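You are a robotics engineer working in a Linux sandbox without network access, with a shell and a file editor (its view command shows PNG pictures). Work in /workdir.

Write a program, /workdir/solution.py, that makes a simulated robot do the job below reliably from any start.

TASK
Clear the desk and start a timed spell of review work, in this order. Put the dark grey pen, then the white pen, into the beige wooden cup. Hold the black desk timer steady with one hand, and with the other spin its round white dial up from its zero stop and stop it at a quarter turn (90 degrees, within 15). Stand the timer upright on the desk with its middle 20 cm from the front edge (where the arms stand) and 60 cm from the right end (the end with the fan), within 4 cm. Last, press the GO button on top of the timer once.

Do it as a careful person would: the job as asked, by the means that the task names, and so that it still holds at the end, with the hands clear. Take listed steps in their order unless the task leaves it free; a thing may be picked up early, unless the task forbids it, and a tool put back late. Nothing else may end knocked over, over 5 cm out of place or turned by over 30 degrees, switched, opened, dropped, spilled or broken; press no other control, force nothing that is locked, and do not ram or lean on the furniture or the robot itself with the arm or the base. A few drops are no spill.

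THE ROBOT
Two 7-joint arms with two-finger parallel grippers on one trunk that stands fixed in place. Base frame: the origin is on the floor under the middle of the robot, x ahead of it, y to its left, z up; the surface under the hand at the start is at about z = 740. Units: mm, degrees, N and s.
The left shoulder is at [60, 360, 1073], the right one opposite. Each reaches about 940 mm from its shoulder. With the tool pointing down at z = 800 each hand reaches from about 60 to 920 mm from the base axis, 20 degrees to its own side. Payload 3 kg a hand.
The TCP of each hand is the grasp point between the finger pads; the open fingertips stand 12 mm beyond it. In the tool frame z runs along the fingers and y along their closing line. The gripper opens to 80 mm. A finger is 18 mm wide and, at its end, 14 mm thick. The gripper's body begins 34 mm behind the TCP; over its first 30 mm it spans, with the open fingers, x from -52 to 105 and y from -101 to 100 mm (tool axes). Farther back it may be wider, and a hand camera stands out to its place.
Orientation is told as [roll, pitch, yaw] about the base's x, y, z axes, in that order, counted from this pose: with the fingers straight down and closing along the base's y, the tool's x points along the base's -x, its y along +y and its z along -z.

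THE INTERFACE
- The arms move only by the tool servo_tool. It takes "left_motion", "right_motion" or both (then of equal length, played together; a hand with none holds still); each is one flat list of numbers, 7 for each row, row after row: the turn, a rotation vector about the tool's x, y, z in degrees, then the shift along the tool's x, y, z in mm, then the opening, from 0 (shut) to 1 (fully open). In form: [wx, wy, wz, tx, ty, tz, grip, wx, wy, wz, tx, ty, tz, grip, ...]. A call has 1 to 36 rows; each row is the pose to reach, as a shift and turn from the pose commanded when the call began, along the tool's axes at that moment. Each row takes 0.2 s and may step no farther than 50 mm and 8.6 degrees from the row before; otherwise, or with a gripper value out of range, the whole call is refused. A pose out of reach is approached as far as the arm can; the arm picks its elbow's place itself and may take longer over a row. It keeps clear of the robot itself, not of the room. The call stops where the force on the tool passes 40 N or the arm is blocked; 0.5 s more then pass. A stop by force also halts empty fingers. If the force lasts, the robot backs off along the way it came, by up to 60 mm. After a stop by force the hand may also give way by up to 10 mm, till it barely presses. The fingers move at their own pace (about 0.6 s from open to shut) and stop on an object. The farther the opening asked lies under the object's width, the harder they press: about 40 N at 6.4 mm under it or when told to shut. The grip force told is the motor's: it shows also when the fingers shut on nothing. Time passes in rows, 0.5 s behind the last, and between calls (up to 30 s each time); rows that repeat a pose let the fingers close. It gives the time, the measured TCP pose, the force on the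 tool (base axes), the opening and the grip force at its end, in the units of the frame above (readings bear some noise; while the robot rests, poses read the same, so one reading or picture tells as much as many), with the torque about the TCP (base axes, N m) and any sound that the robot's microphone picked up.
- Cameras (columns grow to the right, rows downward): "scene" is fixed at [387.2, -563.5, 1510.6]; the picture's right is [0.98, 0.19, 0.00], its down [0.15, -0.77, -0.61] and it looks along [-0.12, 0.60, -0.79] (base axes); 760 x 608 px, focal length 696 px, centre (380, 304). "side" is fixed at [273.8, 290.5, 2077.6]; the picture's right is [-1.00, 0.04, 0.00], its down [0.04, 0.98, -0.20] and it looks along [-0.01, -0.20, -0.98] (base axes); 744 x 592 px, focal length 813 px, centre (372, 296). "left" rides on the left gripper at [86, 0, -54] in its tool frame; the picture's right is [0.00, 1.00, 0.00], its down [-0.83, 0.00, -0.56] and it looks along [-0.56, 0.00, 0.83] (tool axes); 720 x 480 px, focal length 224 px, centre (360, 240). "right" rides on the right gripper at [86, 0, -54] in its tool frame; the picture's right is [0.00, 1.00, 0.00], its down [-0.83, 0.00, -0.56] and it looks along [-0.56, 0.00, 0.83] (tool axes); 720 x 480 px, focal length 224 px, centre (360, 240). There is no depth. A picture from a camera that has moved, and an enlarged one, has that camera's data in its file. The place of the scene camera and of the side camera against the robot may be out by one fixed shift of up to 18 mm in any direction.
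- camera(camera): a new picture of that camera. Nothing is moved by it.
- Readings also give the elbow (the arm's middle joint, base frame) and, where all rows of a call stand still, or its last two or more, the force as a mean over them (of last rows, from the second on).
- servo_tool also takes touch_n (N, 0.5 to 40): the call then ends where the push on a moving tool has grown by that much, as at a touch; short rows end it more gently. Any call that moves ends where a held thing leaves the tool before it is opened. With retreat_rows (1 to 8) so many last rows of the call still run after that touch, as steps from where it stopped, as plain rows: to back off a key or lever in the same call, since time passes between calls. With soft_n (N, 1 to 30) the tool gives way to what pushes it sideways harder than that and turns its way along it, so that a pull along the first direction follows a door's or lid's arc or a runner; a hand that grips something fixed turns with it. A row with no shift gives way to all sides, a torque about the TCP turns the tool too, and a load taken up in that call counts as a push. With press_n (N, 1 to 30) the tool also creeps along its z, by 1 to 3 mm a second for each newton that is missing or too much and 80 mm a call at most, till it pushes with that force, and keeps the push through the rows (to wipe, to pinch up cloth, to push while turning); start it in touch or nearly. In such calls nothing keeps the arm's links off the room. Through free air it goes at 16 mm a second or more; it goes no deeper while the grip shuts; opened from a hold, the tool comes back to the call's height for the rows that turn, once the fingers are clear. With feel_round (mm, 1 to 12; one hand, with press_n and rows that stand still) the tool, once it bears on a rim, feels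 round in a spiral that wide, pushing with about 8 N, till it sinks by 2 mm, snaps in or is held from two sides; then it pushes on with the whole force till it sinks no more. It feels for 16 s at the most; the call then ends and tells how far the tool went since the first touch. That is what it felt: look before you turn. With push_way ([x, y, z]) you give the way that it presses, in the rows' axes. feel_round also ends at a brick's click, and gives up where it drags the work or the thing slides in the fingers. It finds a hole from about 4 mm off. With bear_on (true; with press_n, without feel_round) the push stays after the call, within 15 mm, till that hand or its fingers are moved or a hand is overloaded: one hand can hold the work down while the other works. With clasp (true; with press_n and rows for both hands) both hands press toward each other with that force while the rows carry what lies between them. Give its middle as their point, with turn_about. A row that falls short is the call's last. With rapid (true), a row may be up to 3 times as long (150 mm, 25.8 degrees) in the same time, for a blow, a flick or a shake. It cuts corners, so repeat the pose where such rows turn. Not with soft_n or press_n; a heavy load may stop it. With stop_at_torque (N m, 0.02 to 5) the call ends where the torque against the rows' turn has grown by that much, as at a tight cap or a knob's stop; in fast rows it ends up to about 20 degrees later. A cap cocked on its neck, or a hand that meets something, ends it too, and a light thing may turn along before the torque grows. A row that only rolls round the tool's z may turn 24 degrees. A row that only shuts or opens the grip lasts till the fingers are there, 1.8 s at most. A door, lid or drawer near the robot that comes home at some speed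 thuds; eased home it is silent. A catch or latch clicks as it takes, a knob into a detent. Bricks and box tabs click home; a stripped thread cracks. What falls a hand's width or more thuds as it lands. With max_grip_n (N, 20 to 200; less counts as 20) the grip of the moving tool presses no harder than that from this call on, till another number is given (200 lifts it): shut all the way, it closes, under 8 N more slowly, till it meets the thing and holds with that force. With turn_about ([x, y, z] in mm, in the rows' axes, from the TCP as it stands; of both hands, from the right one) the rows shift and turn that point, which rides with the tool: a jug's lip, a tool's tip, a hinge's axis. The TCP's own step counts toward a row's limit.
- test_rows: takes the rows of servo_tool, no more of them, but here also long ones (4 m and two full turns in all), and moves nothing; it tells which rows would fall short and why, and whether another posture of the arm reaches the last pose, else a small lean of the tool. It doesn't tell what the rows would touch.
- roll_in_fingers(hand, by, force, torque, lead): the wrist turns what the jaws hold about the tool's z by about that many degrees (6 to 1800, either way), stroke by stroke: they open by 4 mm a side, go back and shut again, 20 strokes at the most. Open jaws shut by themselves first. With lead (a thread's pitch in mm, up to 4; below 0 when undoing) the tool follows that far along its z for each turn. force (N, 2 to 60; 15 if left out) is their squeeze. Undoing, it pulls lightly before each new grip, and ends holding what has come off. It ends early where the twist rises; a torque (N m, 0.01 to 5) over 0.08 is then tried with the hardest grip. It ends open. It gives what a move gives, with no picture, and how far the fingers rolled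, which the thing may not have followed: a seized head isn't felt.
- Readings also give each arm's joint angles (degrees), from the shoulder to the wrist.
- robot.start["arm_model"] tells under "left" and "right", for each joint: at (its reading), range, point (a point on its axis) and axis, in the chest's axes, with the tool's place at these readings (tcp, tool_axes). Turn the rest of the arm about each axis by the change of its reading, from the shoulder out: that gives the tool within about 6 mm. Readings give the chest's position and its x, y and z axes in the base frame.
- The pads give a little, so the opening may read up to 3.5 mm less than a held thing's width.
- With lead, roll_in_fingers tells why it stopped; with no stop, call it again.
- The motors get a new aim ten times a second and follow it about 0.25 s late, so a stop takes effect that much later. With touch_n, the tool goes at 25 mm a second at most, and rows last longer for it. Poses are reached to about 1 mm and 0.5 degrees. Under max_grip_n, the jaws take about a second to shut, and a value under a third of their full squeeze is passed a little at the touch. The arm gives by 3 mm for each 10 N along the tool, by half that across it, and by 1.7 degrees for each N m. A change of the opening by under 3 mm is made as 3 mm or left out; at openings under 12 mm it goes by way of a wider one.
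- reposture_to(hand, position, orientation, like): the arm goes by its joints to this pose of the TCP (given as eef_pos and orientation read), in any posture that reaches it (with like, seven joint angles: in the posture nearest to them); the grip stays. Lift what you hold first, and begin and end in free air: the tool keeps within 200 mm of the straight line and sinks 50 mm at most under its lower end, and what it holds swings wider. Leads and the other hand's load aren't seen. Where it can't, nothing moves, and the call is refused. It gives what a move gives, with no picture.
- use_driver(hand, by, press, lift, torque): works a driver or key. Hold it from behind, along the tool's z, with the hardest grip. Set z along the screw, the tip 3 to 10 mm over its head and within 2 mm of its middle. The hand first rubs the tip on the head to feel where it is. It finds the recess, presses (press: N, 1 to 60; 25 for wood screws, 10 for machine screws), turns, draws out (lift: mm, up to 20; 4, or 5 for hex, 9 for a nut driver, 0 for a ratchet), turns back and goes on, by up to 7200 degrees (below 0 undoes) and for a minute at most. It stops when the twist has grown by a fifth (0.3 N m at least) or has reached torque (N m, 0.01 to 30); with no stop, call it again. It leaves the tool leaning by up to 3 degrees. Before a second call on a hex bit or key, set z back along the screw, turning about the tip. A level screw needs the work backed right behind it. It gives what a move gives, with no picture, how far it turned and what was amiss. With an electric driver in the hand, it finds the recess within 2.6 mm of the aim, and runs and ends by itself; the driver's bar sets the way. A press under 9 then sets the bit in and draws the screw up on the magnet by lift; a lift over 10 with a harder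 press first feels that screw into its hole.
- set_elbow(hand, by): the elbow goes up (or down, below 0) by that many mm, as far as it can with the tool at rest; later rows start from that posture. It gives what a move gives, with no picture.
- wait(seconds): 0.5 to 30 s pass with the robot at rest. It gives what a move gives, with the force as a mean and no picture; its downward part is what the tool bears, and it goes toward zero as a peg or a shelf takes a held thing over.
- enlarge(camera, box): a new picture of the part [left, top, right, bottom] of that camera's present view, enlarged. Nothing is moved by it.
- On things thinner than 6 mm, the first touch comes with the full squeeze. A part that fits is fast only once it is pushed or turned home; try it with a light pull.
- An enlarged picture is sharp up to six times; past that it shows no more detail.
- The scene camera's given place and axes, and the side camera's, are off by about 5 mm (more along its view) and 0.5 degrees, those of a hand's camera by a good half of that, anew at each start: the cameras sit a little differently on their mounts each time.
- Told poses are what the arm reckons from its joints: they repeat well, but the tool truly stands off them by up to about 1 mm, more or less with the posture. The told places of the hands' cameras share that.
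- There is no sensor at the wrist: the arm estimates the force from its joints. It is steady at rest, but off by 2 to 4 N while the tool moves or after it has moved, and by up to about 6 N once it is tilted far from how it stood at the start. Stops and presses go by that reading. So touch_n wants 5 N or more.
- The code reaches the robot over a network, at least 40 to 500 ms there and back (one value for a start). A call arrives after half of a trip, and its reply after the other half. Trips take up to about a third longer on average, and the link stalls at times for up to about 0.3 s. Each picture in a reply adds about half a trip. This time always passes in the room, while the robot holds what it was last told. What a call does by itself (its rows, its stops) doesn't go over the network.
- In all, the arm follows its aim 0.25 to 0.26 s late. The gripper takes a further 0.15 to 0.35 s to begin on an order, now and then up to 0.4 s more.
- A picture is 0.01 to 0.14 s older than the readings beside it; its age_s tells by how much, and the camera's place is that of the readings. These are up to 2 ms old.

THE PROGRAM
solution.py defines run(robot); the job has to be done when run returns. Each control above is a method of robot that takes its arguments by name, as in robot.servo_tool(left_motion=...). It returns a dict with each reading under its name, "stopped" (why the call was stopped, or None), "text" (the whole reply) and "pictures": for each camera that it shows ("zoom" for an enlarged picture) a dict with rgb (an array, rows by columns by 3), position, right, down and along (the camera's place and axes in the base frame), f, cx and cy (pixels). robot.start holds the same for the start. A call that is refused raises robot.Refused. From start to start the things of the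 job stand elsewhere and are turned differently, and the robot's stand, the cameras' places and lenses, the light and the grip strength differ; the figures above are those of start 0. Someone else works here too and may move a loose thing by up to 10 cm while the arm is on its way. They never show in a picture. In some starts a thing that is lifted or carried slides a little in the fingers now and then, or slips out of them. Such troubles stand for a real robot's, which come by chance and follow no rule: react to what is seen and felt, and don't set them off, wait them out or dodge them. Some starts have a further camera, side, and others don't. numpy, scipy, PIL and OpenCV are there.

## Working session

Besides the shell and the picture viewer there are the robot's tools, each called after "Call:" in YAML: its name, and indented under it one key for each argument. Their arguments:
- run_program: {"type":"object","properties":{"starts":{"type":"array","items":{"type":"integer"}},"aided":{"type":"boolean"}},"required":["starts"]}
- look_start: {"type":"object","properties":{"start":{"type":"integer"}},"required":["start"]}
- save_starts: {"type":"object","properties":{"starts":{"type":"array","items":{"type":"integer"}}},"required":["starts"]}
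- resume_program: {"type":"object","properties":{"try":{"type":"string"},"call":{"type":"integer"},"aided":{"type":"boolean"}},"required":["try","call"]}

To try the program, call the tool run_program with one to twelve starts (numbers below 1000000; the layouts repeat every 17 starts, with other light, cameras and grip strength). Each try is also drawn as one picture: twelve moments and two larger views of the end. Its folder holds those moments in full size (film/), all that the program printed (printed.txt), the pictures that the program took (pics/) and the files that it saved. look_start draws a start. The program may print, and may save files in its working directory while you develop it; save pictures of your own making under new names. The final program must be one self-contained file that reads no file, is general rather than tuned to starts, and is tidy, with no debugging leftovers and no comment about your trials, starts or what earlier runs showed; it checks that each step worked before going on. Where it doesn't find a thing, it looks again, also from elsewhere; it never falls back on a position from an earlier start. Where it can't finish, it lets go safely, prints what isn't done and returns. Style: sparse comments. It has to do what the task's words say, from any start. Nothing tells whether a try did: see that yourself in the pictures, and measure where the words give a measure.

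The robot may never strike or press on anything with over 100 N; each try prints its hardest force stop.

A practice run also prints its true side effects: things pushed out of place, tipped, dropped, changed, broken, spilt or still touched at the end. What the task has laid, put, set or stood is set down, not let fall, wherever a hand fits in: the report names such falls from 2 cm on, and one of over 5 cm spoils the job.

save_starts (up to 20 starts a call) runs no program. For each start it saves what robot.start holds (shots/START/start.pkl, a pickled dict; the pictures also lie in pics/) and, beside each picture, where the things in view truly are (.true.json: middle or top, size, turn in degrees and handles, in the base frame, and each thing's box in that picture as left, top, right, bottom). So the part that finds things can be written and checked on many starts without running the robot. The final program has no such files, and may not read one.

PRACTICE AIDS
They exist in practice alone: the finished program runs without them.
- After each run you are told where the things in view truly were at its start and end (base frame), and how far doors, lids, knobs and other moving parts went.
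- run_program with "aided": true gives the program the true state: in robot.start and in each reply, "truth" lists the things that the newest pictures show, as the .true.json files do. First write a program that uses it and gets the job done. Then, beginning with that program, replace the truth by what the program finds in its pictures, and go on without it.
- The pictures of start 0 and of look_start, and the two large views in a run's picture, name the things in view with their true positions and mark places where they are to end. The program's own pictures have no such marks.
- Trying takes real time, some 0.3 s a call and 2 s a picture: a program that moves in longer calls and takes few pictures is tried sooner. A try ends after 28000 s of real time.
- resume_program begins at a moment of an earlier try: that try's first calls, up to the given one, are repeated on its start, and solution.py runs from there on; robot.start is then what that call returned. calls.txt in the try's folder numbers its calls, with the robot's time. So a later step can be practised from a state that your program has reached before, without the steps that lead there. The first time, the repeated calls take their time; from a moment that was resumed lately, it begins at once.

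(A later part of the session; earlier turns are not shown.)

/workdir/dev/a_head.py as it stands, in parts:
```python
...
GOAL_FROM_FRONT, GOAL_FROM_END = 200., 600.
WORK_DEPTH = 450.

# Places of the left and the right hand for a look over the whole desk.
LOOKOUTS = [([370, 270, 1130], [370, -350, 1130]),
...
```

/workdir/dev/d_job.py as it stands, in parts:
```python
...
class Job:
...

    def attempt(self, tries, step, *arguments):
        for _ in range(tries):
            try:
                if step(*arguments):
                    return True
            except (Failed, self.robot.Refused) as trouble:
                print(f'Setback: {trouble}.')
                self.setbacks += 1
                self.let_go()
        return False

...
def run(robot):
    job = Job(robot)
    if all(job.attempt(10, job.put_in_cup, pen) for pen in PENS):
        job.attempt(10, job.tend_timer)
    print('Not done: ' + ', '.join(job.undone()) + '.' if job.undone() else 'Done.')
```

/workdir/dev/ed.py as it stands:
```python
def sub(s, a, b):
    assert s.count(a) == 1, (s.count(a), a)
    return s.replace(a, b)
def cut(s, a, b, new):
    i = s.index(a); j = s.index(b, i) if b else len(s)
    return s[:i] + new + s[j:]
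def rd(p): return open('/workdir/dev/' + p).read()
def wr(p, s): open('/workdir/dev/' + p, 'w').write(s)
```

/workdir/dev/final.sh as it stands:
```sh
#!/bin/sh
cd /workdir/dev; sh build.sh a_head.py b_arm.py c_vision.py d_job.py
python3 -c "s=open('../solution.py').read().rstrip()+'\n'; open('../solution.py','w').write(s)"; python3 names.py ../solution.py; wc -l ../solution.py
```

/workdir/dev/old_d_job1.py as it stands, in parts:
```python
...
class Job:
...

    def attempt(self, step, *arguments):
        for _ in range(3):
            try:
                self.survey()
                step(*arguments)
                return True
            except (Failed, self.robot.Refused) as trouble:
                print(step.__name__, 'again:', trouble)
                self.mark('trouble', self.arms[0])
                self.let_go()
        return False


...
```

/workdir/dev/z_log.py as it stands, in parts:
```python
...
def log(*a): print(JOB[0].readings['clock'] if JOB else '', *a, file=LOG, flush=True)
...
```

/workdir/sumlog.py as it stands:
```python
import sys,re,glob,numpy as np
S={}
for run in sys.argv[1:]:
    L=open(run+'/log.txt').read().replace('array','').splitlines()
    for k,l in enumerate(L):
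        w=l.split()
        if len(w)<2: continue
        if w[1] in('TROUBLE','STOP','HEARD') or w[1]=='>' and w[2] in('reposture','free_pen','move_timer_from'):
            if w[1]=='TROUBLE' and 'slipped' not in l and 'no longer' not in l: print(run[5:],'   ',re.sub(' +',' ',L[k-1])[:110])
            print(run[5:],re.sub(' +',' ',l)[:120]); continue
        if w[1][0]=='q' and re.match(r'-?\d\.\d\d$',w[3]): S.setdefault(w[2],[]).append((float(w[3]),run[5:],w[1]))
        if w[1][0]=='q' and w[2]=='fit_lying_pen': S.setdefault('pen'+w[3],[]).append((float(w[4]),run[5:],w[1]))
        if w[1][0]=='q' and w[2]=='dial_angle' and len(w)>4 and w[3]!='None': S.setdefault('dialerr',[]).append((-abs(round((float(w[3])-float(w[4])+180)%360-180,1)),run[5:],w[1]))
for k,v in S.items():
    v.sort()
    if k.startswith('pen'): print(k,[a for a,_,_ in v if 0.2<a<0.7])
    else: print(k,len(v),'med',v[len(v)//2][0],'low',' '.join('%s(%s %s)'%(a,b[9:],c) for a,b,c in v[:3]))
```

```bash
cd /workdir; python3 sumlog.py runs/045_* | grep -v "TROUBLE lay"; for s in 300 309; do sed 's/array//g; s/  */ /g' runs/045_start$s/log.txt | cut -c1-110 | grep "STOP\|> take_pen\|fit_held_pen\|> lay\|SHORT" | grep -v TROUBLE| sed 's/servo_tool stopped in//; s/the held thing left the tool.*None//'; echo; done
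```

```text
045_start300 74.5 > free_pen white pen
045_start300 101.5 STOP servo_tool stopped in row 5 (right hand): the held thing left the tool; the comma None [([337.3, -55.9, 771.5
045_start300 137.9 STOP servo_tool stopped in row 7 (right hand): the held thing left the tool; the comma None [([336.7, -69.8, 853.8
045_start300 140.7 TROUBLE take_pen it slipped out of the fingers [([ 340.2, 719.8, 1138.6]), ([336.7, -69.8, 853.8])] [79.9, 0.0] [(
045_start304 61.8 > free_pen white pen
045_start307 63.6 > free_pen white pen
045_start309 34.3 STOP servo_tool stopped in row 3 (left hand): the held thing left the tool; the comman None [([606.5, -64. , 967.2]
045_start309 34.3 HEARD thud None
045_start309 35.6 TROUBLE insert_pen it slipped out of the fingers [([606.5, -64. , 967.2]), ([ 339.8, -720.3, 1142.4])] [0.0, 79.9] 
045_start309 69.6 STOP servo_tool stopped in row 4 (right hand): the held thing left the tool; the comma None [([ 589.2, -126.7, 814.
045_start309 71.3 TROUBLE take_pen it slipped out of the fingers [([ 338.6, 720.2, 1139.5]), ([ 589.2, -126.7, 814.5])] [79.7, 0.0] [
045_start309 156.0 > free_pen white pen
045_start309 181.4 STOP servo_tool stopped in row 1 (right hand): the held thing left the tool; the comma None [([ 391.1, -104.9, 815
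045_start309 216.1 STOP servo_tool stopped in row 5 (right hand): the held thing left the tool; the comma None [([ 390.2, -121.1, 954
045_start309 216.1 HEARD thud None
045_start309 218.5 TROUBLE insert_pen it slipped out of the fingers [([ 339.9, 719.7, 1136.5]), ([ 390.2, -121.1, 954.4])] [79.7, 0.0
045_start309 251.8 STOP servo_tool stopped in row 3 (left hand): the held thing left the tool; the comman None [([ 391.8, -117.8, 896
045_start309 251.8 HEARD thud None
045_start309 253.9 TROUBLE insert_pen it slipped out of the fingers [([ 391.8, -117.8, 896.4]), ([ 338.7, -719.7, 1140.7])] [0.0, 79.
find_timer 17 med 0.77 low 0.56(300 q28) 0.6(307 q2) 0.62(307 q15)
find_cup 17 med 0.76 low 0.71(300 q22) 0.72(300 q28) 0.74(309 q52)
pen135.0 [0.64]
pen122.0 [0.27, 0.28, 0.28, 0.28, 0.28, 0.29, 0.29, 0.29, 0.29, 0.29, 0.3, 0.34, 0.38, 0.39, 0.39, 0.4, 0.41, 0.48, 0.59]
fit_held_pen 42 med 0.54 low 0.36(309 q41) 0.41(307 q27) 0.42(307 q20)
fit_cup 34 med 0.48 low 0.36(307 q30) 0.38(307 q31) 0.38(309 q73)
fit_pen_in_cup 10 med 0.36 low 0.17(304 q35) 0.22(304 q14) 0.3(307 q13)
4.3 > take_pen dark grey pen left (24, 40) 
27.9 q7 fit_held_pen 0.63 [ 0.4 -0.1 0.3] [1.4 0.5 1.2]
30.8 q8 fit_held_pen 0.69 [-0. 0.5 0. ] [0.9 1.5 1.5]
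40.1 q9 fit_held_pen 0.54 [ 0. -3.1 0. ] [ 0.3 -2.4 1.3]
74.5 > take_pen white pen right (18, 20) 
95.9 q19 fit_held_pen 0.50 [-0.5 1.3 -0.2] [1.8 1.3 0.7]
98.7 > lay_pen_down right
98.7 q20 fit_held_pen 0.48 [-0. 0.1 -0. ] [ 2.4 0.8 -1.1]
101.5 STOP  row 5 (right hand):  [([337.3, -5
105.3 > lay_pen_down right
116.4 > take_pen white pen right (32, 40) 
137.9 q26 fit_held_pen 0.59 [0.4 0.2 0.3] [0.7 1.1 0.6]
137.9 STOP  row 7 (right hand):  [([336.7, -6
142.8 > lay_pen_down right
154.9 > take_pen white pen left (24, 40) 
176.2 q32 fit_held_pen 0.55 [-0.4 0.6 -0.3] [ 0.3 -0.8 0.3]
179.1 q33 fit_held_pen 0.51 [-0. 0. -0.] [ 1.2 -0.9 1.4]
185.4 q34 fit_held_pen 0.57 [ 0. -0.3 -0. ] [ 0.6 -1.9 0.2]

3.8 > take_pen dark grey pen left (24, 40) 
25.7 q8 fit_held_pen 0.60 [ 0.4 -0.5 0.3] [-1.9 -1.4 -1.6]
28.2 q9 fit_held_pen 0.64 [ 0. -1.2 0. ] [-1.1 -1.6 -3.2]
34.3 STOP  row 3 (left hand):  [([606.5, -64
37.3 > lay_pen_down left
48.3 > take_pen dark grey pen right (24, 40) 
69.6 q17 fit_held_pen 0.52 [0.4 0.1 0.3] [0.2 0.8 0.2]
69.6 STOP  row 4 (right hand):  [([ 589.2, -1
73.0 > lay_pen_down right
84.2 > take_pen dark grey pen right (24, 40) 
106.4 q26 fit_held_pen 0.53 [0.4 0.2 0.3] [-0.1 0.3 -0.1]
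108.8 q27 fit_held_pen 0.62 [ 0. -0.3 0. ] [0.3 0.7 0.8]
116.1 q28 fit_held_pen 0.69 [-0. 1.2 -0. ] [-0.4 1.7 0.8]
156.0 > take_pen white pen right (18, 20) 
176.0 q40 fit_held_pen 0.48 [-0. -0.6 -0. ] [0.9 1.5 0.3]
178.5 > lay_pen_down right
178.5 q41 fit_held_pen 0.36 [0. 0.1 0. ] [1.2 1.3 1. ]
181.4 STOP  row 1 (right hand):  [([ 391.1, -
183.7 > lay_pen_down right
193.7 > take_pen white pen right (32, 30) 
213.7 q49 fit_held_pen 0.53 [-0.9 0.2 -0.5] [-0.2 1.7 -0.1]
216.1 q50 fit_held_pen 0.45 [0. 0.2 0. ] [ 0.6 1.9 -0.1]
216.1 STOP  row 5 (right hand):  [([ 390.2, -
220.2 > lay_pen_down right
229.4 > take_pen white pen left (32, 30) 
249.4 q57 fit_held_pen 0.54 [-0. 0.3 -0. ] [-1.9 -0.2 -1.1]
251.8 q58 fit_held_pen 0.49 [ 0. -0.4 0. ] [-1.5 -0.6 -1.4]
251.8 STOP  row 3 (left hand):  [([ 391.8, -
255.6 > lay_pen_down left
264.7 > take_pen white pen right (32, 30) 
284.8 q66 fit_held_pen 0.52 [-0.4 0.7 -0.3] [-0.1 2.2 -0.1]
287.2 q67 fit_held_pen 0.45 [-0. -0.3 -0. ] [0.3 1.1 0.1]
293.6 q68 fit_held_pen 0.52 [-4.9 1.2 7.7] [ 0.9 1.4 -0.8]
293.6 q69 fit_held_pen 0.50 [ 0. -0. 0.] [ 0.9 1.3 -0.8]
297.1 q70 fit_held_pen 0.47 [-0. -0. -0.] [ 0.4 1.8 -0.4]
```

```bash
cd /workdir; python3 - <<'E'
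import glob, re, collections
C = collections.defaultdict(lambda: [0, 0]); per = collections.defaultdict(list)
for f in sorted(glob.glob('runs/0[2-4]*/log.txt')):
    cur = None
    for l in open(f):
        m = re.search(r'> take_pen (dark grey|white) pen (\w+) \((\d+), (\d+)\)', l)
        if m: pend = ('pen', m[1][:5], int(m[3]), int(m[4])); cur = None
        elif '> take_timer' in l: pend = ('timer',); cur = None
        elif ('fit_held_pen' in l or 'fit_held_timer' in l) and cur is None:
            try: cur = [pend, 0]
            except NameError: continue
            per[f[5:-8]].append(cur)
        elif 'left the tool' in l and ' STOP ' in l and cur: cur[1] = 1
for run, L in per.items():
    for k, s in L:
        for key in {k[:1], k[:2], ('lean', k[3]) if len(k) > 1 else k, ('end', k[2]) if len(k) > 1 else k}:
            C[key][0] += s; C[key][1] += 1
for k in sorted(C, key=str): print(k, C[k])
print([ (r, ''.join((k[0][0] if k[0]=='timer' else k[1][0]).upper() if s else (k[0][0] if k[0]=='timer' else k[1][0]) for k, s in L)) for r, L in per.items() if any(s for _, s in L)])
E
```

```text
('end', 18) [2, 4]
('end', 24) [19, 114]
('end', 32) [3, 12]
('lean', 18) [1, 12]
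('lean', 20) [2, 2]
('lean', 30) [17, 93]
('lean', 35) [0, 2]
('lean', 40) [3, 11]
('lean', 5) [1, 10]
('pen', 'dark ') [11, 63]
('pen', 'white') [13, 67]
('pen',) [24, 130]
('timer',) [2, 85]
[('021_start101', 'DdWwt'), ('021_start102', 'Ddwt'), ('021_start103', 'dWwtt'), ('021_start105', 'dWwt'), ('021_start106', 'DDdwt'), ('021_start13', 'Dddwtt'), ('024_start114', 'dWwt'), ('029_start12', 'T'), ('032_start200', 'Ddwt'), ('032_start204', 'DdwTt'), ('037_start204', 'dWwttt'), ('040_start126', 'Ddwt'), ('043_start308', 'DdWwt'), ('043_start311', 'dWwt'), ('044_start301', 'dWw'), ('045_start300', 'dWWw'), ('045_start309', 'DDdWWWw')]
```

```bash
cd /workdir; grep -h fit_pen_in_cup runs/045_start304/log.txt | cut -c1-60; cd dev; python3 - <<'E'
from ed import *
s = rd('d_job.py')
s = sub(s, "job.attempt(10, job.put_in_cup, pen)", "job.attempt(job.put_in_cup, pen)")
s = sub(s, "job.attempt(10, job.tend_timer)", "job.attempt(job.tend_timer)")
s = sub(s, """    def attempt(self, tries, step, *arguments):
        for _ in range(tries):""", """    def attempt(self, step, *arguments):
        for _ in range(TRIES):""")
wr('d_job.py', s)
s = rd('a_head.py')
s = sub(s, "WORK_DEPTH = 450.\n", "WORK_DEPTH = 450.\nTRIES = 15\n")
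wr('a_head.py', s)
E
sed -i 's/job.attempt(10, /job.attempt(/' z_*.py; sh final.sh; awk 'length>120' ../solution.py; cp ../solution.py final_v3.py; tail -8 ../solution.py
```

```text
53.2 q14 fit_pen_in_cup 0.22 [[-4.0, -7.0, 6.0], [11.0, 38.0
55.9 q15 fit_pen_in_cup 0.37 [[0.0, 0.0, 6.0], [9.0, 35.0, 1
162.3 q35 fit_pen_in_cup 0.17 [[13.0, -8.0, 6.0], [17.0, 27.
173.6 q36 fit_pen_in_cup 0.48 [[8.0, 0.0, 6.0], [17.0, 25.0,
unused ['_', '__init__', 'crest', 'foreign', 'run', 'whole']
undefined []
1437 ../solution.py
        return [name for name, done in checks.items() if not done]


def run(robot):
    job = Job(robot)
    if all(job.attempt(job.put_in_cup, pen) for pen in PENS):
        job.attempt(job.tend_timer)
    print('Not done: ' + ', '.join(job.undone()) + '.' if job.undone() else 'Done.')
```

Call:
run_program:
  starts: [400,401,402,403,404,405,406,407,408,409,410,411]
  aided: false

```text
start 400: the program ran to its end; ended at 247 s after 121 calls; force stops 0; side effects: none; picture: runs/046_start400/film.png
truly, at the start (base frame, mm): pen middle [408.0, 218.0, 744.0], turned 13.0 degrees; wooden pen cup middle [363.0, -58.0, 782.0], turned 114.0 degrees; pen middle [342.0, -226.0, 745.0], turned -121.0 degrees; desk timer middle [438.0, 319.0, 782.0], turned -129.0 degrees; timer dial middle [434.0, 358.0, 784.0], turned to 0.0 degrees (shut 0.0, open 300.0); desk front strip top [420.0, 250.0, 740.0], turned -90.0 degrees; timer start button middle [419.0, 296.0, 823.0], slid to -0.0 (shut 0.0, open 2.0); computer mouse middle [775.0, 156.0, 758.0], turned -77.0 degrees
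truly, at the end (base frame, mm): pen middle [356.0, -43.0, 811.0], turned -68.0 degrees; wooden pen cup middle [363.0, -58.0, 782.0], turned 114.0 degrees; pen middle [349.0, -50.0, 805.0], turned -72.0 degrees; desk timer middle [487.0, -51.0, 782.0], turned 20.0 degrees; timer dial middle [470.0, -87.0, 784.0], turned to 92.0 degrees (shut 0.0, open 300.0); desk front strip top [420.0, 250.0, 740.0], turned -90.0 degrees; timer start button middle [515.0, -41.0, 823.0], slid to -0.0 (shut 0.0, open 2.0)
truly, parts that move: timer dial turns from 0 (shut) to 300 (open) degrees: 0 at the start, 0 to 92 on the way, 92 at the end; timer start button slides from 0 (shut) to 2 (open) mm: -0 at the start, -0 to 1.3 on the way, -0 at the end; right arrow key slides from 0 (shut) to 1 (open) mm: -0 at the start, -0 to -0 on the way, -0 at the end; right shift key slides from 0 (shut) to 1 (open) mm: -0 at the start, -0 to -0 on the way, -0 at the end; up arrow key slides from 0 (shut) to 1 (open) mm: -0 at the start, -0 to -0 on the way, -0 at the end; left mouse button slides from 0 (shut) to 1 (open) mm: -0 at the start, -0 to -0 on the way, -0 at the end; enter key slides from 0 (shut) to 1 (open) mm: -0 at the start, -0 to -0 on the way, -0 at the end; right mouse button slides from 0 (shut) to 1 (open) mm: -0 at the start, -0 to -0 on the way, -0 at the end
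Done.

start 401: the program ran to its end; ended at 348 s after 194 calls; force stops 0; side effects: none; picture: runs/046_start401/film.png
truly, at the start (base frame, mm): pen middle [399.0, 495.0, 744.0], turned 14.0 degrees; wooden pen cup middle [348.0, -134.0, 782.0], turned 43.0 degrees; pen middle [424.0, -272.0, 745.0], turned 116.0 degrees; desk timer middle [544.0, 12.0, 782.0], turned -173.0 degrees; timer dial middle [568.0, 43.0, 784.0], turned to 0.0 degrees (shut 0.0, open 300.0); desk front strip top [420.0, 250.0, 740.0], turned -90.0 degrees; timer start button middle [514.0, 8.0, 823.0], slid to -0.0 (shut 0.0, open 2.0); rubber stamp middle [670.0, -380.0, 779.0], turned -85.0 degrees; highlighter middle [855.0, -140.0, 749.0], turned -75.0 degrees; ink pad middle [804.0, -380.0, 746.0], turned -90.0 degrees; pen pot middle [960.0, -260.0, 789.0], turned -90.0 degrees; ink pad lid middle [879.0, -380.0, 754.0], turned to 175.0 degrees (shut 0.0, open 175.0); mug middle [899.0, 10.0, 778.0], turned -115.0 degrees
truly, at the end (base frame, mm): pen middle [332.0, -132.0, 810.0], turned -6.0 degrees; wooden pen cup middle [348.0, -134.0, 782.0], turned 43.0 degrees; pen middle [337.0, -143.0, 804.0], turned -12.0 degrees; desk timer middle [491.0, -50.0, 782.0], turned 20.0 degrees; timer dial middle [474.0, -86.0, 784.0], turned to 92.1 degrees (shut 0.0, open 300.0); desk front strip top [420.0, 250.0, 740.0], turned -90.0 degrees; timer start button middle [519.0, -39.0, 823.0], slid to -0.0 (shut 0.0, open 2.0)
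truly, parts that move: timer dial turns from 0 (shut) to 300 (open) degrees: 0 at the start, 0 to 92.1 on the way, 92.1 at the end; timer start button slides from 0 (shut) to 2 (open) mm: -0 at the start, -0 to 1.3 on the way, -0 at the end; ink pad lid turns from 0 (shut) to 175 (open) degrees: 175 at the start, 175 to 175 on the way, 175 at the end; control key slides from 0 (shut) to 1 (open) mm: -0 at the start, -0 to -0 on the way, -0 at the end; left shift key slides from 0 (shut) to 1 (open) mm: -0 at the start, -0 to -0 on the way, -0 at the end; letter z key slides from 0 (shut) to 1 (open) mm: -0 at the start, -0 to -0 on the way, -0 at the end; caps lock key slides from 0 (shut) to 1 (open) mm: -0 at the start, -0 to -0 on the way, -0 at the end; letter a key slides from 0 (shut) to 1 (open) mm: -0 at the start, -0 to -0 on the way, -0 at the end
Setback: it slipped out of the fingers.
Setback: it slipped out of the fingers.
Done.

start 402: the program ran to its end; ended at 277 s after 142 calls; force stops 0; side effects: none; picture: runs/046_start402/film.png
truly, at the start (base frame, mm): pen middle [401.0, 333.0, 744.0], turned -133.0 degrees; wooden pen cup middle [357.0, -344.0, 782.0], turned -119.0 degrees; pen middle [325.0, -96.0, 745.0], turned -78.0 degrees; desk timer middle [423.0, 127.0, 782.0], turned 64.0 degrees; timer dial middle [436.0, 89.0, 784.0], turned to 0.0 degrees (shut 0.0, open 300.0); desk front strip top [370.0, 250.0, 740.0], turned -90.0 degrees; timer start button middle [436.0, 154.0, 823.0], slid to -0.0 (shut 0.0, open 2.0); note sheet middle [652.0, 369.0, 749.0], its own corners [[635.0, 261.0, 743.0], [753.0, 326.0, 752.0], [669.0, 477.0, 752.0], [552.0, 411.0, 741.0]], 100% lying open; highlighter middle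 [805.0, -140.0, 749.0], turned -75.0 degrees; booklet middle [643.0, 382.0, 747.0], its own corners [[639.0, 256.0, 743.0], [646.0, 260.0, 745.0], [534.0, 438.0, 740.0], [528.0, 434.0, 740.0]], 52% lying open; rubber stamp middle [620.0, -380.0, 779.0], turned -85.0 degrees; down arrow key middle [672.0, 281.0, 746.0], slid to -0.0 (shut 0.0, open 1.0); right arrow key middle [674.0, 260.0, 746.0], slid to -0.0 (shut 0.0, open 1.0); up arrow key middle [691.0, 283.0, 747.0], slid to -0.0 (shut 0.0, open 1.0); right shift key middle [693.0, 261.0, 747.0], slid to -0.0 (shut 0.0, open 1.0); quote key middle [709.0, 294.0, 748.0], slid to -0.0 (shut 0.0, open 1.0)
truly, at the end (base frame, mm): pen middle [347.0, -344.0, 805.0], turned -158.0 degrees; wooden pen cup middle [357.0, -344.0, 782.0], turned -119.0 degrees; pen middle [345.0, -356.0, 806.0], turned 10.0 degrees; desk timer middle [438.0, -49.0, 782.0], turned 40.0 degrees; timer dial middle [435.0, -89.0, 784.0], turned to 89.1 degrees (shut 0.0, open 300.0); desk front strip top [370.0, 250.0, 740.0], turned -90.0 degrees; timer start button middle [461.0, -30.0, 823.0], slid to -0.0 (shut 0.0, open 2.0); rubber stamp middle [620.0, -380.0, 779.0], turned -85.0 degrees
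truly, parts that move: timer dial turns from 0 (shut) to 300 (open) degrees: 0 at the start, 0 to 89.1 on the way, 89.1 at the end; timer start button slides from 0 (shut) to 2 (open) mm: -0 at the start, -0 to 1.3 on the way, -0 at the end; down arrow key slides from 0 (shut) to 1 (open) mm: -0 at the start, -0 to -0 on the way, -0 at the end; right arrow key slides from 0 (shut) to 1 (open) mm: -0 at the start, -0 to -0 on the way, -0 at the end; up arrow key slides from 0 (shut) to 1 (open) mm: -0 at the start, -0 to -0 on the way, -0 at the end; right shift key slides from 0 (shut) to 1 (open) mm: -0 at the start, -0 to -0 on the way, -0 at the end; quote key slides from 0 (shut) to 1 (open) mm: -0 at the start, -0 to -0 on the way, -0 at the end; enter key slides from 0 (shut) to 1 (open) mm: -0 at the start, -0 to -0 on the way, -0 at the end
Setback: it slipped out of the fingers.
Done.

start 403: the program ran to its end; ended at 224 s after 118 calls; force stops 0; side effects: none; picture: runs/046_start403/film.png
truly, at the start (base frame, mm): pen middle [413.0, 458.0, 744.0], turned -176.0 degrees; wooden pen cup middle [522.0, -168.0, 782.0], turned 90.0 degrees; pen middle [324.0, -32.0, 745.0], turned -68.0 degrees; desk timer middle [487.0, 207.0, 782.0], turned 54.0 degrees; timer dial middle [493.0, 168.0, 784.0], turned to 0.0 degrees (shut 0.0, open 300.0); desk front strip top [420.0, 300.0, 740.0], turned -90.0 degrees; timer start button middle [505.0, 231.0, 823.0], slid to -0.0 (shut 0.0, open 2.0); booklet middle [693.0, 432.0, 747.0], its own corners [[689.0, 306.0, 743.0], [696.0, 310.0, 745.0], [584.0, 488.0, 740.0], [578.0, 484.0, 740.0]], 52% lying open; note sheet middle [702.0, 419.0, 749.0], its own corners [[685.0, 311.0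, 743.0], [803.0, 376.0, 752.0], [719.0, 527.0, 752.0], [602.0, 461.0, 741.0]], 100% lying open; down arrow key middle [722.0, 331.0, 746.0], slid to -0.0 (shut 0.0, open 1.0); right arrow key middle [724.0, 310.0, 746.0], slid to -0.0 (shut 0.0, open 1.0); rubber stamp middle [670.0, -330.0, 779.0], turned -85.0 degrees; up arrow key middle [741.0, 333.0, 747.0], slid to -0.0 (shut 0.0, open 1.0); control key middle [702.0, 560.0, 746.0], slid to -0.0 (shut 0.0, open 1.0); right shift key middle [743.0, 311.0, 747.0], slid to -0.0 (shut 0.0, open 1.0); letter z key middle [724.0, 522.0, 747.0], slid to -0.0 (shut 0.0, open 1.0)
truly, at the end (base frame, mm): pen middle [512.0, -179.0, 810.0], turned 41.0 degrees; wooden pen cup middle [522.0, -168.0, 782.0], turned 90.0 degrees; pen middle [509.0, -169.0, 804.0], turned 43.0 degrees; desk timer middle [488.0, 0.0, 782.0], turned 40.0 degrees; timer dial middle [485.0, -39.0, 784.0], turned to 88.8 degrees (shut 0.0, open 300.0); desk front strip top [420.0, 300.0, 740.0], turned -90.0 degrees; timer start button middle [511.0, 20.0, 823.0], slid to -0.0 (shut 0.0, open 2.0)
truly, parts that move: timer dial turns from 0 (shut) to 300 (open) degrees: 0 at the start, 0 to 88.8 on the way, 88.8 at the end; timer start button slides from 0 (shut) to 2 (open) mm: -0 at the start, -0 to 1.3 on the way, -0 at the end; down arrow key slides from 0 (shut) to 1 (open) mm: -0 at the start, -0 to -0 on the way, -0 at the end; right arrow key slides from 0 (shut) to 1 (open) mm: -0 at the start, -0 to -0 on the way, -0 at the end; up arrow key slides from 0 (shut) to 1 (open) mm: -0 at the start, -0 to -0 on the way, -0 at the end; control key slides from 0 (shut) to 1 (open) mm: -0 at the start, -0 to -0 on the way, -0 at the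 end; right shift key slides from 0 (shut) to 1 (open) mm: -0 at the start, -0 to -0 on the way, -0 at the end; letter z key slides from 0 (shut) to 1 (open) mm: -0 at the start, -0 to -0 on the way, -0 at the end
Done.

start 404: the program ran to its end; ended at 329 s after 149 calls; force stops 0; side effects: none; picture: runs/046_start404/film.png
truly, at the start (base frame, mm): pen middle [536.0, 389.0, 744.0], turned -74.0 degrees; wooden pen cup middle [400.0, -156.0, 782.0], turned 7.0 degrees; pen middle [405.0, 27.0, 745.0], turned 22.0 degrees; desk timer middle [576.0, 47.0, 782.0], turned -109.0 degrees; timer dial middle [559.0, 82.0, 784.0], turned to 0.0 degrees (shut 0.0, open 300.0); desk front strip top [470.0, 300.0, 740.0], turned -90.0 degrees; timer start button middle [566.0, 19.0, 823.0], slid to -0.0 (shut 0.0, open 2.0); rubber stamp middle [720.0, -330.0, 779.0], turned -85.0 degrees; highlighter middle [905.0, -90.0, 749.0], turned -75.0 degrees; ink pad middle [854.0, -330.0, 746.0], turned -90.0 degrees; note sheet middle [752.0, 419.0, 749.0], its own corners [[735.0, 311.0, 743.0], [853.0, 376.0, 752.0], [769.0, 526.0, 752.0], [652.0, 461.0, 741.0]], 100% lying open; booklet middle [743.0, 432.0, 747.0], its own corners [[739.0, 306.0, 743.0], [746.0, 310.0, 745.0], [634.0, 488.0, 740.0], [628.0, 484.0, 740.0]], 52% lying open
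truly, at the end (base frame, mm): pen middle [391.0, -160.0, 805.0], turned -177.0 degrees; wooden pen cup middle [400.0, -156.0, 782.0], turned 7.0 degrees; pen middle [385.0, -150.0, 806.0], turned 13.0 degrees; desk timer middle [539.0, -1.0, 782.0], turned 40.0 degrees; timer dial middle [536.0, -40.0, 784.0], turned to 88.2 degrees (shut 0.0, open 300.0); desk front strip top [470.0, 300.0, 740.0], turned -90.0 degrees; timer start button middle [562.0, 19.0, 823.0], slid to -0.0 (shut 0.0, open 2.0)
truly, parts that move: timer dial turns from 0 (shut) to 300 (open) degrees: 0 at the start, 0 to 88.2 on the way, 88.2 at the end; timer start button slides from 0 (shut) to 2 (open) mm: -0 at the start, -0 to 1.3 on the way, -0 at the end; left shift key slides from 0 (shut) to 1 (open) mm: -0 at the start, -0 to -0 on the way, -0 at the end; right arrow key slides from 0 (shut) to 1 (open) mm: -0 at the start, -0 to -0 on the way, -0 at the end; up arrow key slides from 0 (shut) to 1 (open) mm: -0 at the start, -0 to -0 on the way, -0 at the end; letter a key slides from 0 (shut) to 1 (open) mm: -0 at the start, -0 to -0 on the way, -0 at the end; caps lock key slides from 0 (shut) to 1 (open) mm: -0 at the start, -0 to -0 on the way, -0 at the end; right shift key slides from 0 (shut) to 1 (open) mm: -0 at the start, -0 to -0 on the way, -0 at the end
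Setback: it slipped out of the fingers.
Done.

start 405: the program ran to its end; ended at 274 s after 147 calls; force stops 0; side effects: none; picture: runs/046_start405/film.png
truly, at the start (base frame, mm): pen middle [460.0, 408.0, 744.0], turned 171.0 degrees; wooden pen cup middle [281.0, -118.0, 782.0], turned -47.0 degrees; pen middle [376.0, 4.0, 745.0], turned -28.0 degrees; desk timer middle [439.0, 232.0, 782.0], turned -64.0 degrees; timer dial middle [402.0, 245.0, 784.0], turned to 0.0 degrees (shut 0.0, open 300.0); desk front strip top [370.0, 300.0, 740.0], turned -90.0 degrees; timer start button middle [452.0, 205.0, 823.0], slid to -0.0 (shut 0.0, open 2.0); highlighter middle [805.0, -90.0, 749.0], turned -75.0 degrees; mouse back button middle [716.0, 229.0, 767.0], slid to -0.0 (shut 0.0, open 1.0); right mouse button middle [760.0, 189.0, 763.0], slid to -0.0 (shut 0.0, open 1.0); computer mouse middle [725.0, 206.0, 758.0], turned -77.0 degrees; rubber stamp middle [620.0, -330.0, 779.0], turned -85.0 degrees; left mouse button middle [755.0, 210.0, 771.0], slid to -0.0 (shut 0.0, open 1.0); scroll wheel middle [763.0, 198.0, 762.0], turned to 0.0 degrees (shut 0.0, open 360.0); mug middle [849.0, 60.0, 778.0], turned -115.0 degrees; booklet middle [643.0, 432.0, 747.0], its own corners [[639.0, 306.0, 743.0], [646.0, 310.0, 745.0], [534.0, 488.0, 740.0], [528.0, 484.0, 740.0]], 52% lying open
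truly, at the end (base frame, mm): pen middle [265.0, -114.0, 811.0], turned -13.0 degrees; wooden pen cup middle [281.0, -118.0, 782.0], turned -47.0 degrees; pen middle [272.0, -104.0, 804.0], turned 177.0 degrees; desk timer middle [441.0, 2.0, 782.0], turned 20.0 degrees; timer dial middle [424.0, -34.0, 784.0], turned to 88.8 degrees (shut 0.0, open 300.0); desk front strip top [370.0, 300.0, 740.0], turned -90.0 degrees; timer start button middle [469.0, 12.0, 823.0], slid to -0.0 (shut 0.0, open 2.0); rubber stamp middle [620.0, -330.0, 779.0], turned -85.0 degrees
truly, parts that move: timer dial turns from 0 (shut) to 300 (open) degrees: 0 at the start, 0 to 88.8 on the way, 88.8 at the end; timer start button slides from 0 (shut) to 2 (open) mm: -0 at the start, -0 to 1.3 on the way, -0 at the end; mouse back button slides from 0 (shut) to 1 (open) mm: -0 at the start, -0 to -0 on the way, -0 at the end; right mouse button slides from 0 (shut) to 1 (open) mm: -0 at the start, -0 to -0 on the way, -0 at the end; left mouse button slides from 0 (shut) to 1 (open) mm: -0 at the start, -0 to -0 on the way, -0 at the end; scroll wheel turns from 0 (shut) to 360 (open) degrees: 0 at the start, 0 to 0 on the way, 0 at the end; down arrow key slides from 0 (shut) to 1 (open) mm: -0 at the start, -0 to -0 on the way, -0 at the end; right arrow key slides from 0 (shut) to 1 (open) mm: -0 at the start, -0 to -0 on the way, -0 at the end
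Setback: the white pen is not where it was.
Done.

start 406: the program ran to its end; ended at 509 s after 236 calls; force stops 0; side effects: none; picture: runs/046_start406/film.png
truly, at the start (base frame, mm): pen middle [433.0, 192.0, 744.0], turned 141.0 degrees; wooden pen cup middle [520.0, -307.0, 782.0], turned 102.0 degrees; pen middle [591.0, 23.0, 745.0], turned -75.0 degrees; desk timer middle [497.0, -47.0, 782.0], turned -53.0 degrees; timer dial middle [458.0, -42.0, 784.0], turned to 0.0 degrees (shut 0.0, open 300.0); desk front strip top [470.0, 300.0, 740.0], turned -90.0 degrees; timer start button middle [515.0, -71.0, 823.0], slid to -0.0 (shut 0.0, open 2.0); rubber stamp middle [720.0, -330.0, 779.0], turned -85.0 degrees; right arrow key middle [774.0, 310.0, 746.0], slid to -0.0 (shut 0.0, open 1.0); computer mouse middle [825.0, 206.0, 758.0], turned -77.0 degrees; left mouse button middle [855.0, 210.0, 771.0], slid to -0.0 (shut 0.0, open 1.0); right shift key middle [793.0, 311.0, 747.0], slid to -0.0 (shut 0.0, open 1.0); right mouse button middle [860.0, 189.0, 763.0], slid to -0.0 (shut 0.0, open 1.0); up arrow key middle [791.0, 333.0, 747.0], slid to -0.0 (shut 0.0, open 1.0); index card middle [690.0, -490.0, 740.0], turned -6.0 degrees; scroll wheel middle [863.0, 198.0, 762.0], turned to 0.0 degrees (shut 0.0, open 360.0)
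truly, at the end (base frame, mm): pen middle [514.0, -292.0, 811.0], turned -83.0 degrees; wooden pen cup middle [520.0, -307.0, 782.0], turned 102.0 degrees; pen middle [528.0, -300.0, 800.0], turned 104.0 degrees; desk timer middle [535.0, -1.0, 782.0], turned 40.0 degrees; timer dial middle [532.0, -40.0, 784.0], turned to 88.2 degrees (shut 0.0, open 300.0); desk front strip top [470.0, 300.0, 740.0], turned -90.0 degrees; timer start button middle [558.0, 18.0, 823.0], slid to -0.0 (shut 0.0, open 2.0)
truly, parts that move: timer dial turns from 0 (shut) to 300 (open) degrees: 0 at the start, 0 to 88.3 on the way, 88.2 at the end; timer start button slides from 0 (shut) to 2 (open) mm: -0 at the start, -0 to 1.3 on the way, -0 at the end; right arrow key slides from 0 (shut) to 1 (open) mm: -0 at the start, -0 to -0 on the way, -0 at the end; left mouse button slides from 0 (shut) to 1 (open) mm: -0 at the start, -0 to -0 on the way, -0 at the end; right shift key slides from 0 (shut) to 1 (open) mm: -0 at the start, -0 to -0 on the way, -0 at the end; right mouse button slides from 0 (shut) to 1 (open) mm: -0 at the start, -0 to -0 on the way, -0 at the end; up arrow key slides from 0 (shut) to 1 (open) mm: -0 at the start, -0 to -0 on the way, -0 at the end; scroll wheel turns from 0 (shut) to 360 (open) degrees: 0 at the start, 0 to 0 on the way, 0 at the end
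Setback: the white pen is not where it was.
Setback: it slipped out of the fingers.
Setback: it slipped out of the fingers.
Done.

start 407: the program ran to its end; ended at 255 s after 120 calls; force stops 0; side effects: none; picture: runs/046_start407/film.png
truly, at the start (base frame, mm): pen middle [388.0, 433.0, 744.0], turned 110.0 degrees; wooden pen cup middle [381.0, -61.0, 782.0], turned -23.0 degrees; pen middle [505.0, -318.0, 745.0], turned -44.0 degrees; desk timer middle [541.0, 1.0, 782.0], turned 56.0 degrees; timer dial middle [548.0, -38.0, 784.0], turned to 0.0 degrees (shut 0.0, open 300.0); desk front strip top [470.0, 250.0, 740.0], turned -90.0 degrees; timer start button middle [558.0, 26.0, 823.0], slid to -0.0 (shut 0.0, open 2.0); rubber stamp middle [720.0, -380.0, 779.0], turned -85.0 degrees; right arrow key middle [774.0, 260.0, 746.0], slid to -0.0 (shut 0.0, open 1.0); right shift key middle [793.0, 261.0, 747.0], slid to -0.0 (shut 0.0, open 1.0); ink pad middle [854.0, -380.0, 746.0], turned -90.0 degrees; up arrow key middle [791.0, 283.0, 747.0], slid to -0.0 (shut 0.0, open 1.0); left mouse button middle [855.0, 160.0, 771.0], slid to -0.0 (shut 0.0, open 1.0); enter key middle [812.0, 268.0, 748.0], slid to -0.0 (shut 0.0, open 1.0); computer mouse middle [825.0, 156.0, 758.0], turned -77.0 degrees; quote key middle [809.0, 294.0, 748.0], slid to -0.0 (shut 0.0, open 1.0)
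truly, at the end (base frame, mm): pen middle [373.0, -47.0, 811.0], turned -64.0 degrees; wooden pen cup middle [381.0, -61.0, 782.0], turned -23.0 degrees; pen middle [368.0, -56.0, 804.0], turned -64.0 degrees; desk timer middle [541.0, -51.0, 782.0], turned 20.0 degrees; timer dial middle [525.0, -87.0, 784.0], turned to 88.2 degrees (shut 0.0, open 300.0); desk front strip top [470.0, 250.0, 740.0], turned -90.0 degrees; timer start button middle [569.0, -40.0, 823.0], slid to -0.0 (shut 0.0, open 2.0)
truly, parts that move: timer dial turns from 0 (shut) to 300 (open) degrees: 0 at the start, 0 to 88.2 on the way, 88.2 at the end; timer start button slides from 0 (shut) to 2 (open) mm: -0 at the start, -0 to 1.3 on the way, -0 at the end; right arrow key slides from 0 (shut) to 1 (open) mm: -0 at the start, -0 to -0 on the way, -0 at the end; right shift key slides from 0 (shut) to 1 (open) mm: -0 at the start, -0 to -0 on the way, -0 at the end; up arrow key slides from 0 (shut) to 1 (open) mm: -0 at the start, -0 to -0 on the way, -0 at the end; left mouse button slides from 0 (shut) to 1 (open) mm: -0 at the start, -0 to -0 on the way, -0 at the end; enter key slides from 0 (shut) to 1 (open) mm: -0 at the start, -0 to -0 on the way, -0 at the end; quote key slides from 0 (shut) to 1 (open) mm: -0 at the start, -0 to -0 on the way, -0 at the end
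Done.

start 408: the program ran to its end; ended at 302 s after 130 calls; force stops 0; side effects: none; picture: runs/046_start408/film.png
truly, at the start (base frame, mm): pen middle [450.0, 327.0, 744.0], turned 147.0 degrees; wooden pen cup middle [432.0, -277.0, 782.0], turned 150.0 degrees; pen middle [446.0, -96.0, 745.0], turned 91.0 degrees; desk timer middle [316.0, 10.0, 782.0], turned 78.0 degrees; timer dial middle [338.0, -23.0, 784.0], turned to 0.0 degrees (shut 0.0, open 300.0); desk front strip top [420.0, 250.0, 740.0], turned -90.0 degrees; timer start button middle [322.0, 39.0, 823.0], slid to -0.0 (shut 0.0, open 2.0); rubber stamp middle [670.0, -380.0, 779.0], turned -85.0 degrees; ink pad middle [804.0, -380.0, 746.0], turned -90.0 degrees; index card middle [640.0, -540.0, 740.0], turned -6.0 degrees; right arrow key middle [724.0, 260.0, 746.0], slid to -0.0 (shut 0.0, open 1.0); down arrow key middle [722.0, 281.0, 746.0], slid to -0.0 (shut 0.0, open 1.0); right shift key middle [743.0, 261.0, 747.0], slid to -0.0 (shut 0.0, open 1.0); up arrow key middle [741.0, 283.0, 747.0], slid to -0.0 (shut 0.0, open 1.0); ink pad lid middle [879.0, -380.0, 754.0], turned to 175.0 degrees (shut 0.0, open 175.0); computer mouse middle [775.0, 156.0, 758.0], turned -77.0 degrees
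truly, at the end (base frame, mm): pen middle [427.0, -287.0, 807.0], turned 46.0 degrees; wooden pen cup middle [432.0, -277.0, 782.0], turned 150.0 degrees; pen middle [419.0, -280.0, 804.0], turned 51.0 degrees; desk timer middle [492.0, -45.0, 782.0], turned 40.0 degrees; timer dial middle [489.0, -85.0, 784.0], turned to 88.7 degrees (shut 0.0, open 300.0); desk front strip top [420.0, 250.0, 740.0], turned -90.0 degrees; timer start button middle [515.0, -26.0, 823.0], slid to -0.0 (shut 0.0, open 2.0)
truly, parts that move: timer dial turns from 0 (shut) to 300 (open) degrees: 0 at the start, 0 to 88.7 on the way, 88.7 at the end; timer start button slides from 0 (shut) to 2 (open) mm: -0 at the start, -0 to 1.2 on the way, -0 at the end; right arrow key slides from 0 (shut) to 1 (open) mm: -0 at the start, -0 to -0 on the way, -0 at the end; down arrow key slides from 0 (shut) to 1 (open) mm: -0 at the start, -0 to -0 on the way, -0 at the end; right shift key slides from 0 (shut) to 1 (open) mm: -0 at the start, -0 to -0 on the way, -0 at the end; up arrow key slides from 0 (shut) to 1 (open) mm: -0 at the start, -0 to -0 on the way, -0 at the end; ink pad lid turns from 0 (shut) to 175 (open) degrees: 175 at the start, 175 to 175 on the way, 175 at the end; enter key slides from 0 (shut) to 1 (open) mm: -0 at the start, -0 to -0 on the way, -0 at the end
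Done.

start 409: the program ran to its end; ended at 284 s after 145 calls; force stops 0; side effects: none; picture: runs/046_start409/film.png
truly, at the start (base frame, mm): pen middle [472.0, 347.0, 744.0], turned -150.0 degrees; wooden pen cup middle [502.0, -301.0, 782.0], turned 169.0 degrees; pen middle [502.0, -64.0, 745.0], turned 162.0 degrees; desk timer middle [584.0, 52.0, 782.0], turned -64.0 degrees; timer dial middle [547.0, 65.0, 784.0], turned to 0.0 degrees (shut 0.0, open 300.0); desk front strip top [470.0, 300.0, 740.0], turned -90.0 degrees; timer start button middle [597.0, 25.0, 823.0], slid to -0.0 (shut 0.0, open 2.0); rubber stamp middle [720.0, -330.0, 779.0], turned -85.0 degrees; ink pad middle [854.0, -330.0, 746.0], turned -90.0 degrees; index card middle [690.0, -490.0, 740.0], turned -6.0 degrees
truly, at the end (base frame, mm): pen middle [494.0, -309.0, 807.0], turned 37.0 degrees; wooden pen cup middle [502.0, -301.0, 782.0], turned 169.0 degrees; pen middle [501.0, -291.0, 807.0], turned 102.0 degrees; desk timer middle [537.0, -1.0, 782.0], turned 40.0 degrees; timer dial middle [534.0, -40.0, 784.0], turned to 91.7 degrees (shut 0.0, open 300.0); desk front strip top [470.0, 300.0, 740.0], turned -90.0 degrees; timer start button middle [560.0, 18.0, 823.0], slid to -0.0 (shut 0.0, open 2.0)
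truly, parts that move: timer dial turns from 0 (shut) to 300 (open) degrees: 0 at the start, 0 to 91.7 on the way, 91.7 at the end; timer start button slides from 0 (shut) to 2 (open) mm: -0 at the start, -0 to 1.3 on the way, -0 at the end; right arrow key slides from 0 (shut) to 1 (open) mm: -0 at the start, -0 to -0 on the way, -0 at the end; up arrow key slides from 0 (shut) to 1 (open) mm: -0 at the start, -0 to -0 on the way, -0 at the end; right shift key slides from 0 (shut) to 1 (open) mm: -0 at the start, -0 to -0 on the way, -0 at the end; quote key slides from 0 (shut) to 1 (open) mm: -0 at the start, -0 to -0 on the way, -0 at the end; enter key slides from 0 (shut) to 1 (open) mm: -0 at the start, -0 to -0 on the way, -0 at the end; left bracket key slides from 0 (shut) to 1 (open) mm: -0 at the start, -0 to -0 on the way, -0 at the end
Setback: the white pen is not where it was.
Done.

start 410: the program ran to its end; ended at 271 s after 130 calls; force stops 0; side effects: none; picture: runs/046_start410/film.png
truly, at the start (base frame, mm): pen middle [417.0, 186.0, 744.0], turned -4.0 degrees; wooden pen cup middle [379.0, -327.0, 782.0], turned 125.0 degrees; pen middle [339.0, -224.0, 745.0], turned 27.0 degrees; desk timer middle [379.0, 95.0, 782.0], turned 104.0 degrees; timer dial middle [413.0, 75.0, 784.0], turned to 0.0 degrees (shut 0.0, open 300.0); desk front strip top [370.0, 250.0, 740.0], turned -90.0 degrees; timer start button middle [372.0, 124.0, 823.0], slid to -0.0 (shut 0.0, open 2.0); right arrow key middle [674.0, 260.0, 746.0], slid to -0.0 (shut 0.0, open 1.0); right shift key middle [693.0, 261.0, 747.0], slid to -0.0 (shut 0.0, open 1.0); left mouse button middle [755.0, 160.0, 771.0], slid to -0.0 (shut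 0.0, open 1.0); computer mouse middle [725.0, 156.0, 758.0], turned -77.0 degrees; up arrow key middle [691.0, 283.0, 747.0], slid to -0.0 (shut 0.0, open 1.0); rubber stamp middle [620.0, -380.0, 779.0], turned -85.0 degrees; enter key middle [712.0, 268.0, 748.0], slid to -0.0 (shut 0.0, open 1.0); right mouse button middle [760.0, 139.0, 763.0], slid to -0.0 (shut 0.0, open 1.0); scroll wheel middle [763.0, 148.0, 762.0], turned to 0.0 degrees (shut 0.0, open 360.0)
truly, at the end (base frame, mm): pen middle [371.0, -334.0, 805.0], turned -167.0 degrees; wooden pen cup middle [379.0, -327.0, 782.0], turned 125.0 degrees; pen middle [373.0, -324.0, 799.0], turned -167.0 degrees; desk timer middle [442.0, -47.0, 782.0], turned 40.0 degrees; timer dial middle [438.0, -86.0, 784.0], turned to 89.3 degrees (shut 0.0, open 300.0); desk front strip top [370.0, 250.0, 740.0], turned -90.0 degrees; timer start button middle [465.0, -28.0, 823.0], slid to -0.0 (shut 0.0, open 2.0); rubber stamp middle [620.0, -380.0, 779.0], turned -85.0 degrees
truly, parts that move: timer dial turns from 0 (shut) to 300 (open) degrees: 0 at the start, 0 to 89.3 on the way, 89.3 at the end; timer start button slides from 0 (shut) to 2 (open) mm: -0 at the start, -0 to 1.3 on the way, -0 at the end; right arrow key slides from 0 (shut) to 1 (open) mm: -0 at the start, -0 to -0 on the way, -0 at the end; right shift key slides from 0 (shut) to 1 (open) mm: -0 at the start, -0 to -0 on the way, -0 at the end; left mouse button slides from 0 (shut) to 1 (open) mm: -0 at the start, -0 to -0 on the way, -0 at the end; up arrow key slides from 0 (shut) to 1 (open) mm: -0 at the start, -0 to -0 on the way, -0 at the end; enter key slides from 0 (shut) to 1 (open) mm: -0 at the start, -0 to -0 on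 the way, -0 at the end; right mouse button slides from 0 (shut) to 1 (open) mm: -0 at the start, -0 to -0 on the way, -0 at the end
Done.

start 411: the program ran to its end; ended at 263 s after 125 calls; force stops 0; side effects: none; picture: runs/046_start411/film.png
truly, at the start (base frame, mm): pen middle [364.0, 432.0, 744.0], turned 96.0 degrees; wooden pen cup middle [517.0, -235.0, 782.0], turned -148.0 degrees; pen middle [333.0, -154.0, 745.0], turned -123.0 degrees; desk timer middle [476.0, 54.0, 782.0], turned 67.0 degrees; timer dial middle [491.0, 17.0, 784.0], turned to 0.0 degrees (shut 0.0, open 300.0); desk front strip top [420.0, 250.0, 740.0], turned -90.0 degrees; timer start button middle [488.0, 82.0, 823.0], slid to -0.0 (shut 0.0, open 2.0); rubber stamp middle [670.0, -380.0, 779.0], turned -85.0 degrees; highlighter middle [855.0, -140.0, 749.0], turned -75.0 degrees; ink pad middle [804.0, -380.0, 746.0], turned -90.0 degrees; right arrow key middle [724.0, 260.0, 746.0], slid to -0.0 (shut 0.0, open 1.0); down arrow key middle [722.0, 281.0, 746.0], slid to -0.0 (shut 0.0, open 1.0); note sheet middle [702.0, 369.0, 749.0], its own corners [[685.0, 261.0, 743.0], [802.0, 326.0, 752.0], [719.0, 477.0, 752.0], [602.0, 411.0, 741.0]], 100% lying open; booklet middle [693.0, 382.0, 747.0], its own corners [[689.0, 256.0, 743.0], [696.0, 260.0, 745.0], [584.0, 438.0, 740.0], [578.0, 434.0, 740.0]], 52% lying open; ink pad lid middle [879.0, -380.0, 754.0], turned to 175.0 degrees (shut 0.0, open 175.0); right shift key middle [743.0, 262.0, 747.0], slid to -0.0 (shut 0.0, open 1.0)
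truly, at the end (base frame, mm): pen middle [509.0, -239.0, 804.0], turned -138.0 degrees; wooden pen cup middle [517.0, -235.0, 782.0], turned -148.0 degrees; pen middle [511.0, -252.0, 806.0], turned 25.0 degrees; desk timer middle [489.0, -48.0, 782.0], turned 40.0 degrees; timer dial middle [486.0, -88.0, 784.0], turned to 88.6 degrees (shut 0.0, open 300.0); desk front strip top [420.0, 250.0, 740.0], turned -90.0 degrees; timer start button middle [512.0, -29.0, 823.0], slid to -0.0 (shut 0.0, open 2.0)
truly, parts that move: timer dial turns from 0 (shut) to 300 (open) degrees: 0 at the start, 0 to 88.6 on the way, 88.6 at the end; timer start button slides from 0 (shut) to 2 (open) mm: -0 at the start, -0 to 1.3 on the way, -0 at the end; right arrow key slides from 0 (shut) to 1 (open) mm: -0 at the start, -0 to -0 on the way, -0 at the end; down arrow key slides from 0 (shut) to 1 (open) mm: -0 at the start, -0 to -0 on the way, -0 at the end; ink pad lid turns from 0 (shut) to 175 (open) degrees: 175 at the start, 175 to 175 on the way, 175 at the end; right shift key slides from 0 (shut) to 1 (open) mm: -0 at the start, -0 to -0 on the way, -0 at the end; up arrow key slides from 0 (shut) to 1 (open) mm: -0 at the start, -0 to -0 on the way, -0 at the end; mouse back button slides from 0 (shut) to 1 (open) mm: -0 at the start, -0 to -0 on the way, -0 at the end
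Done.
```

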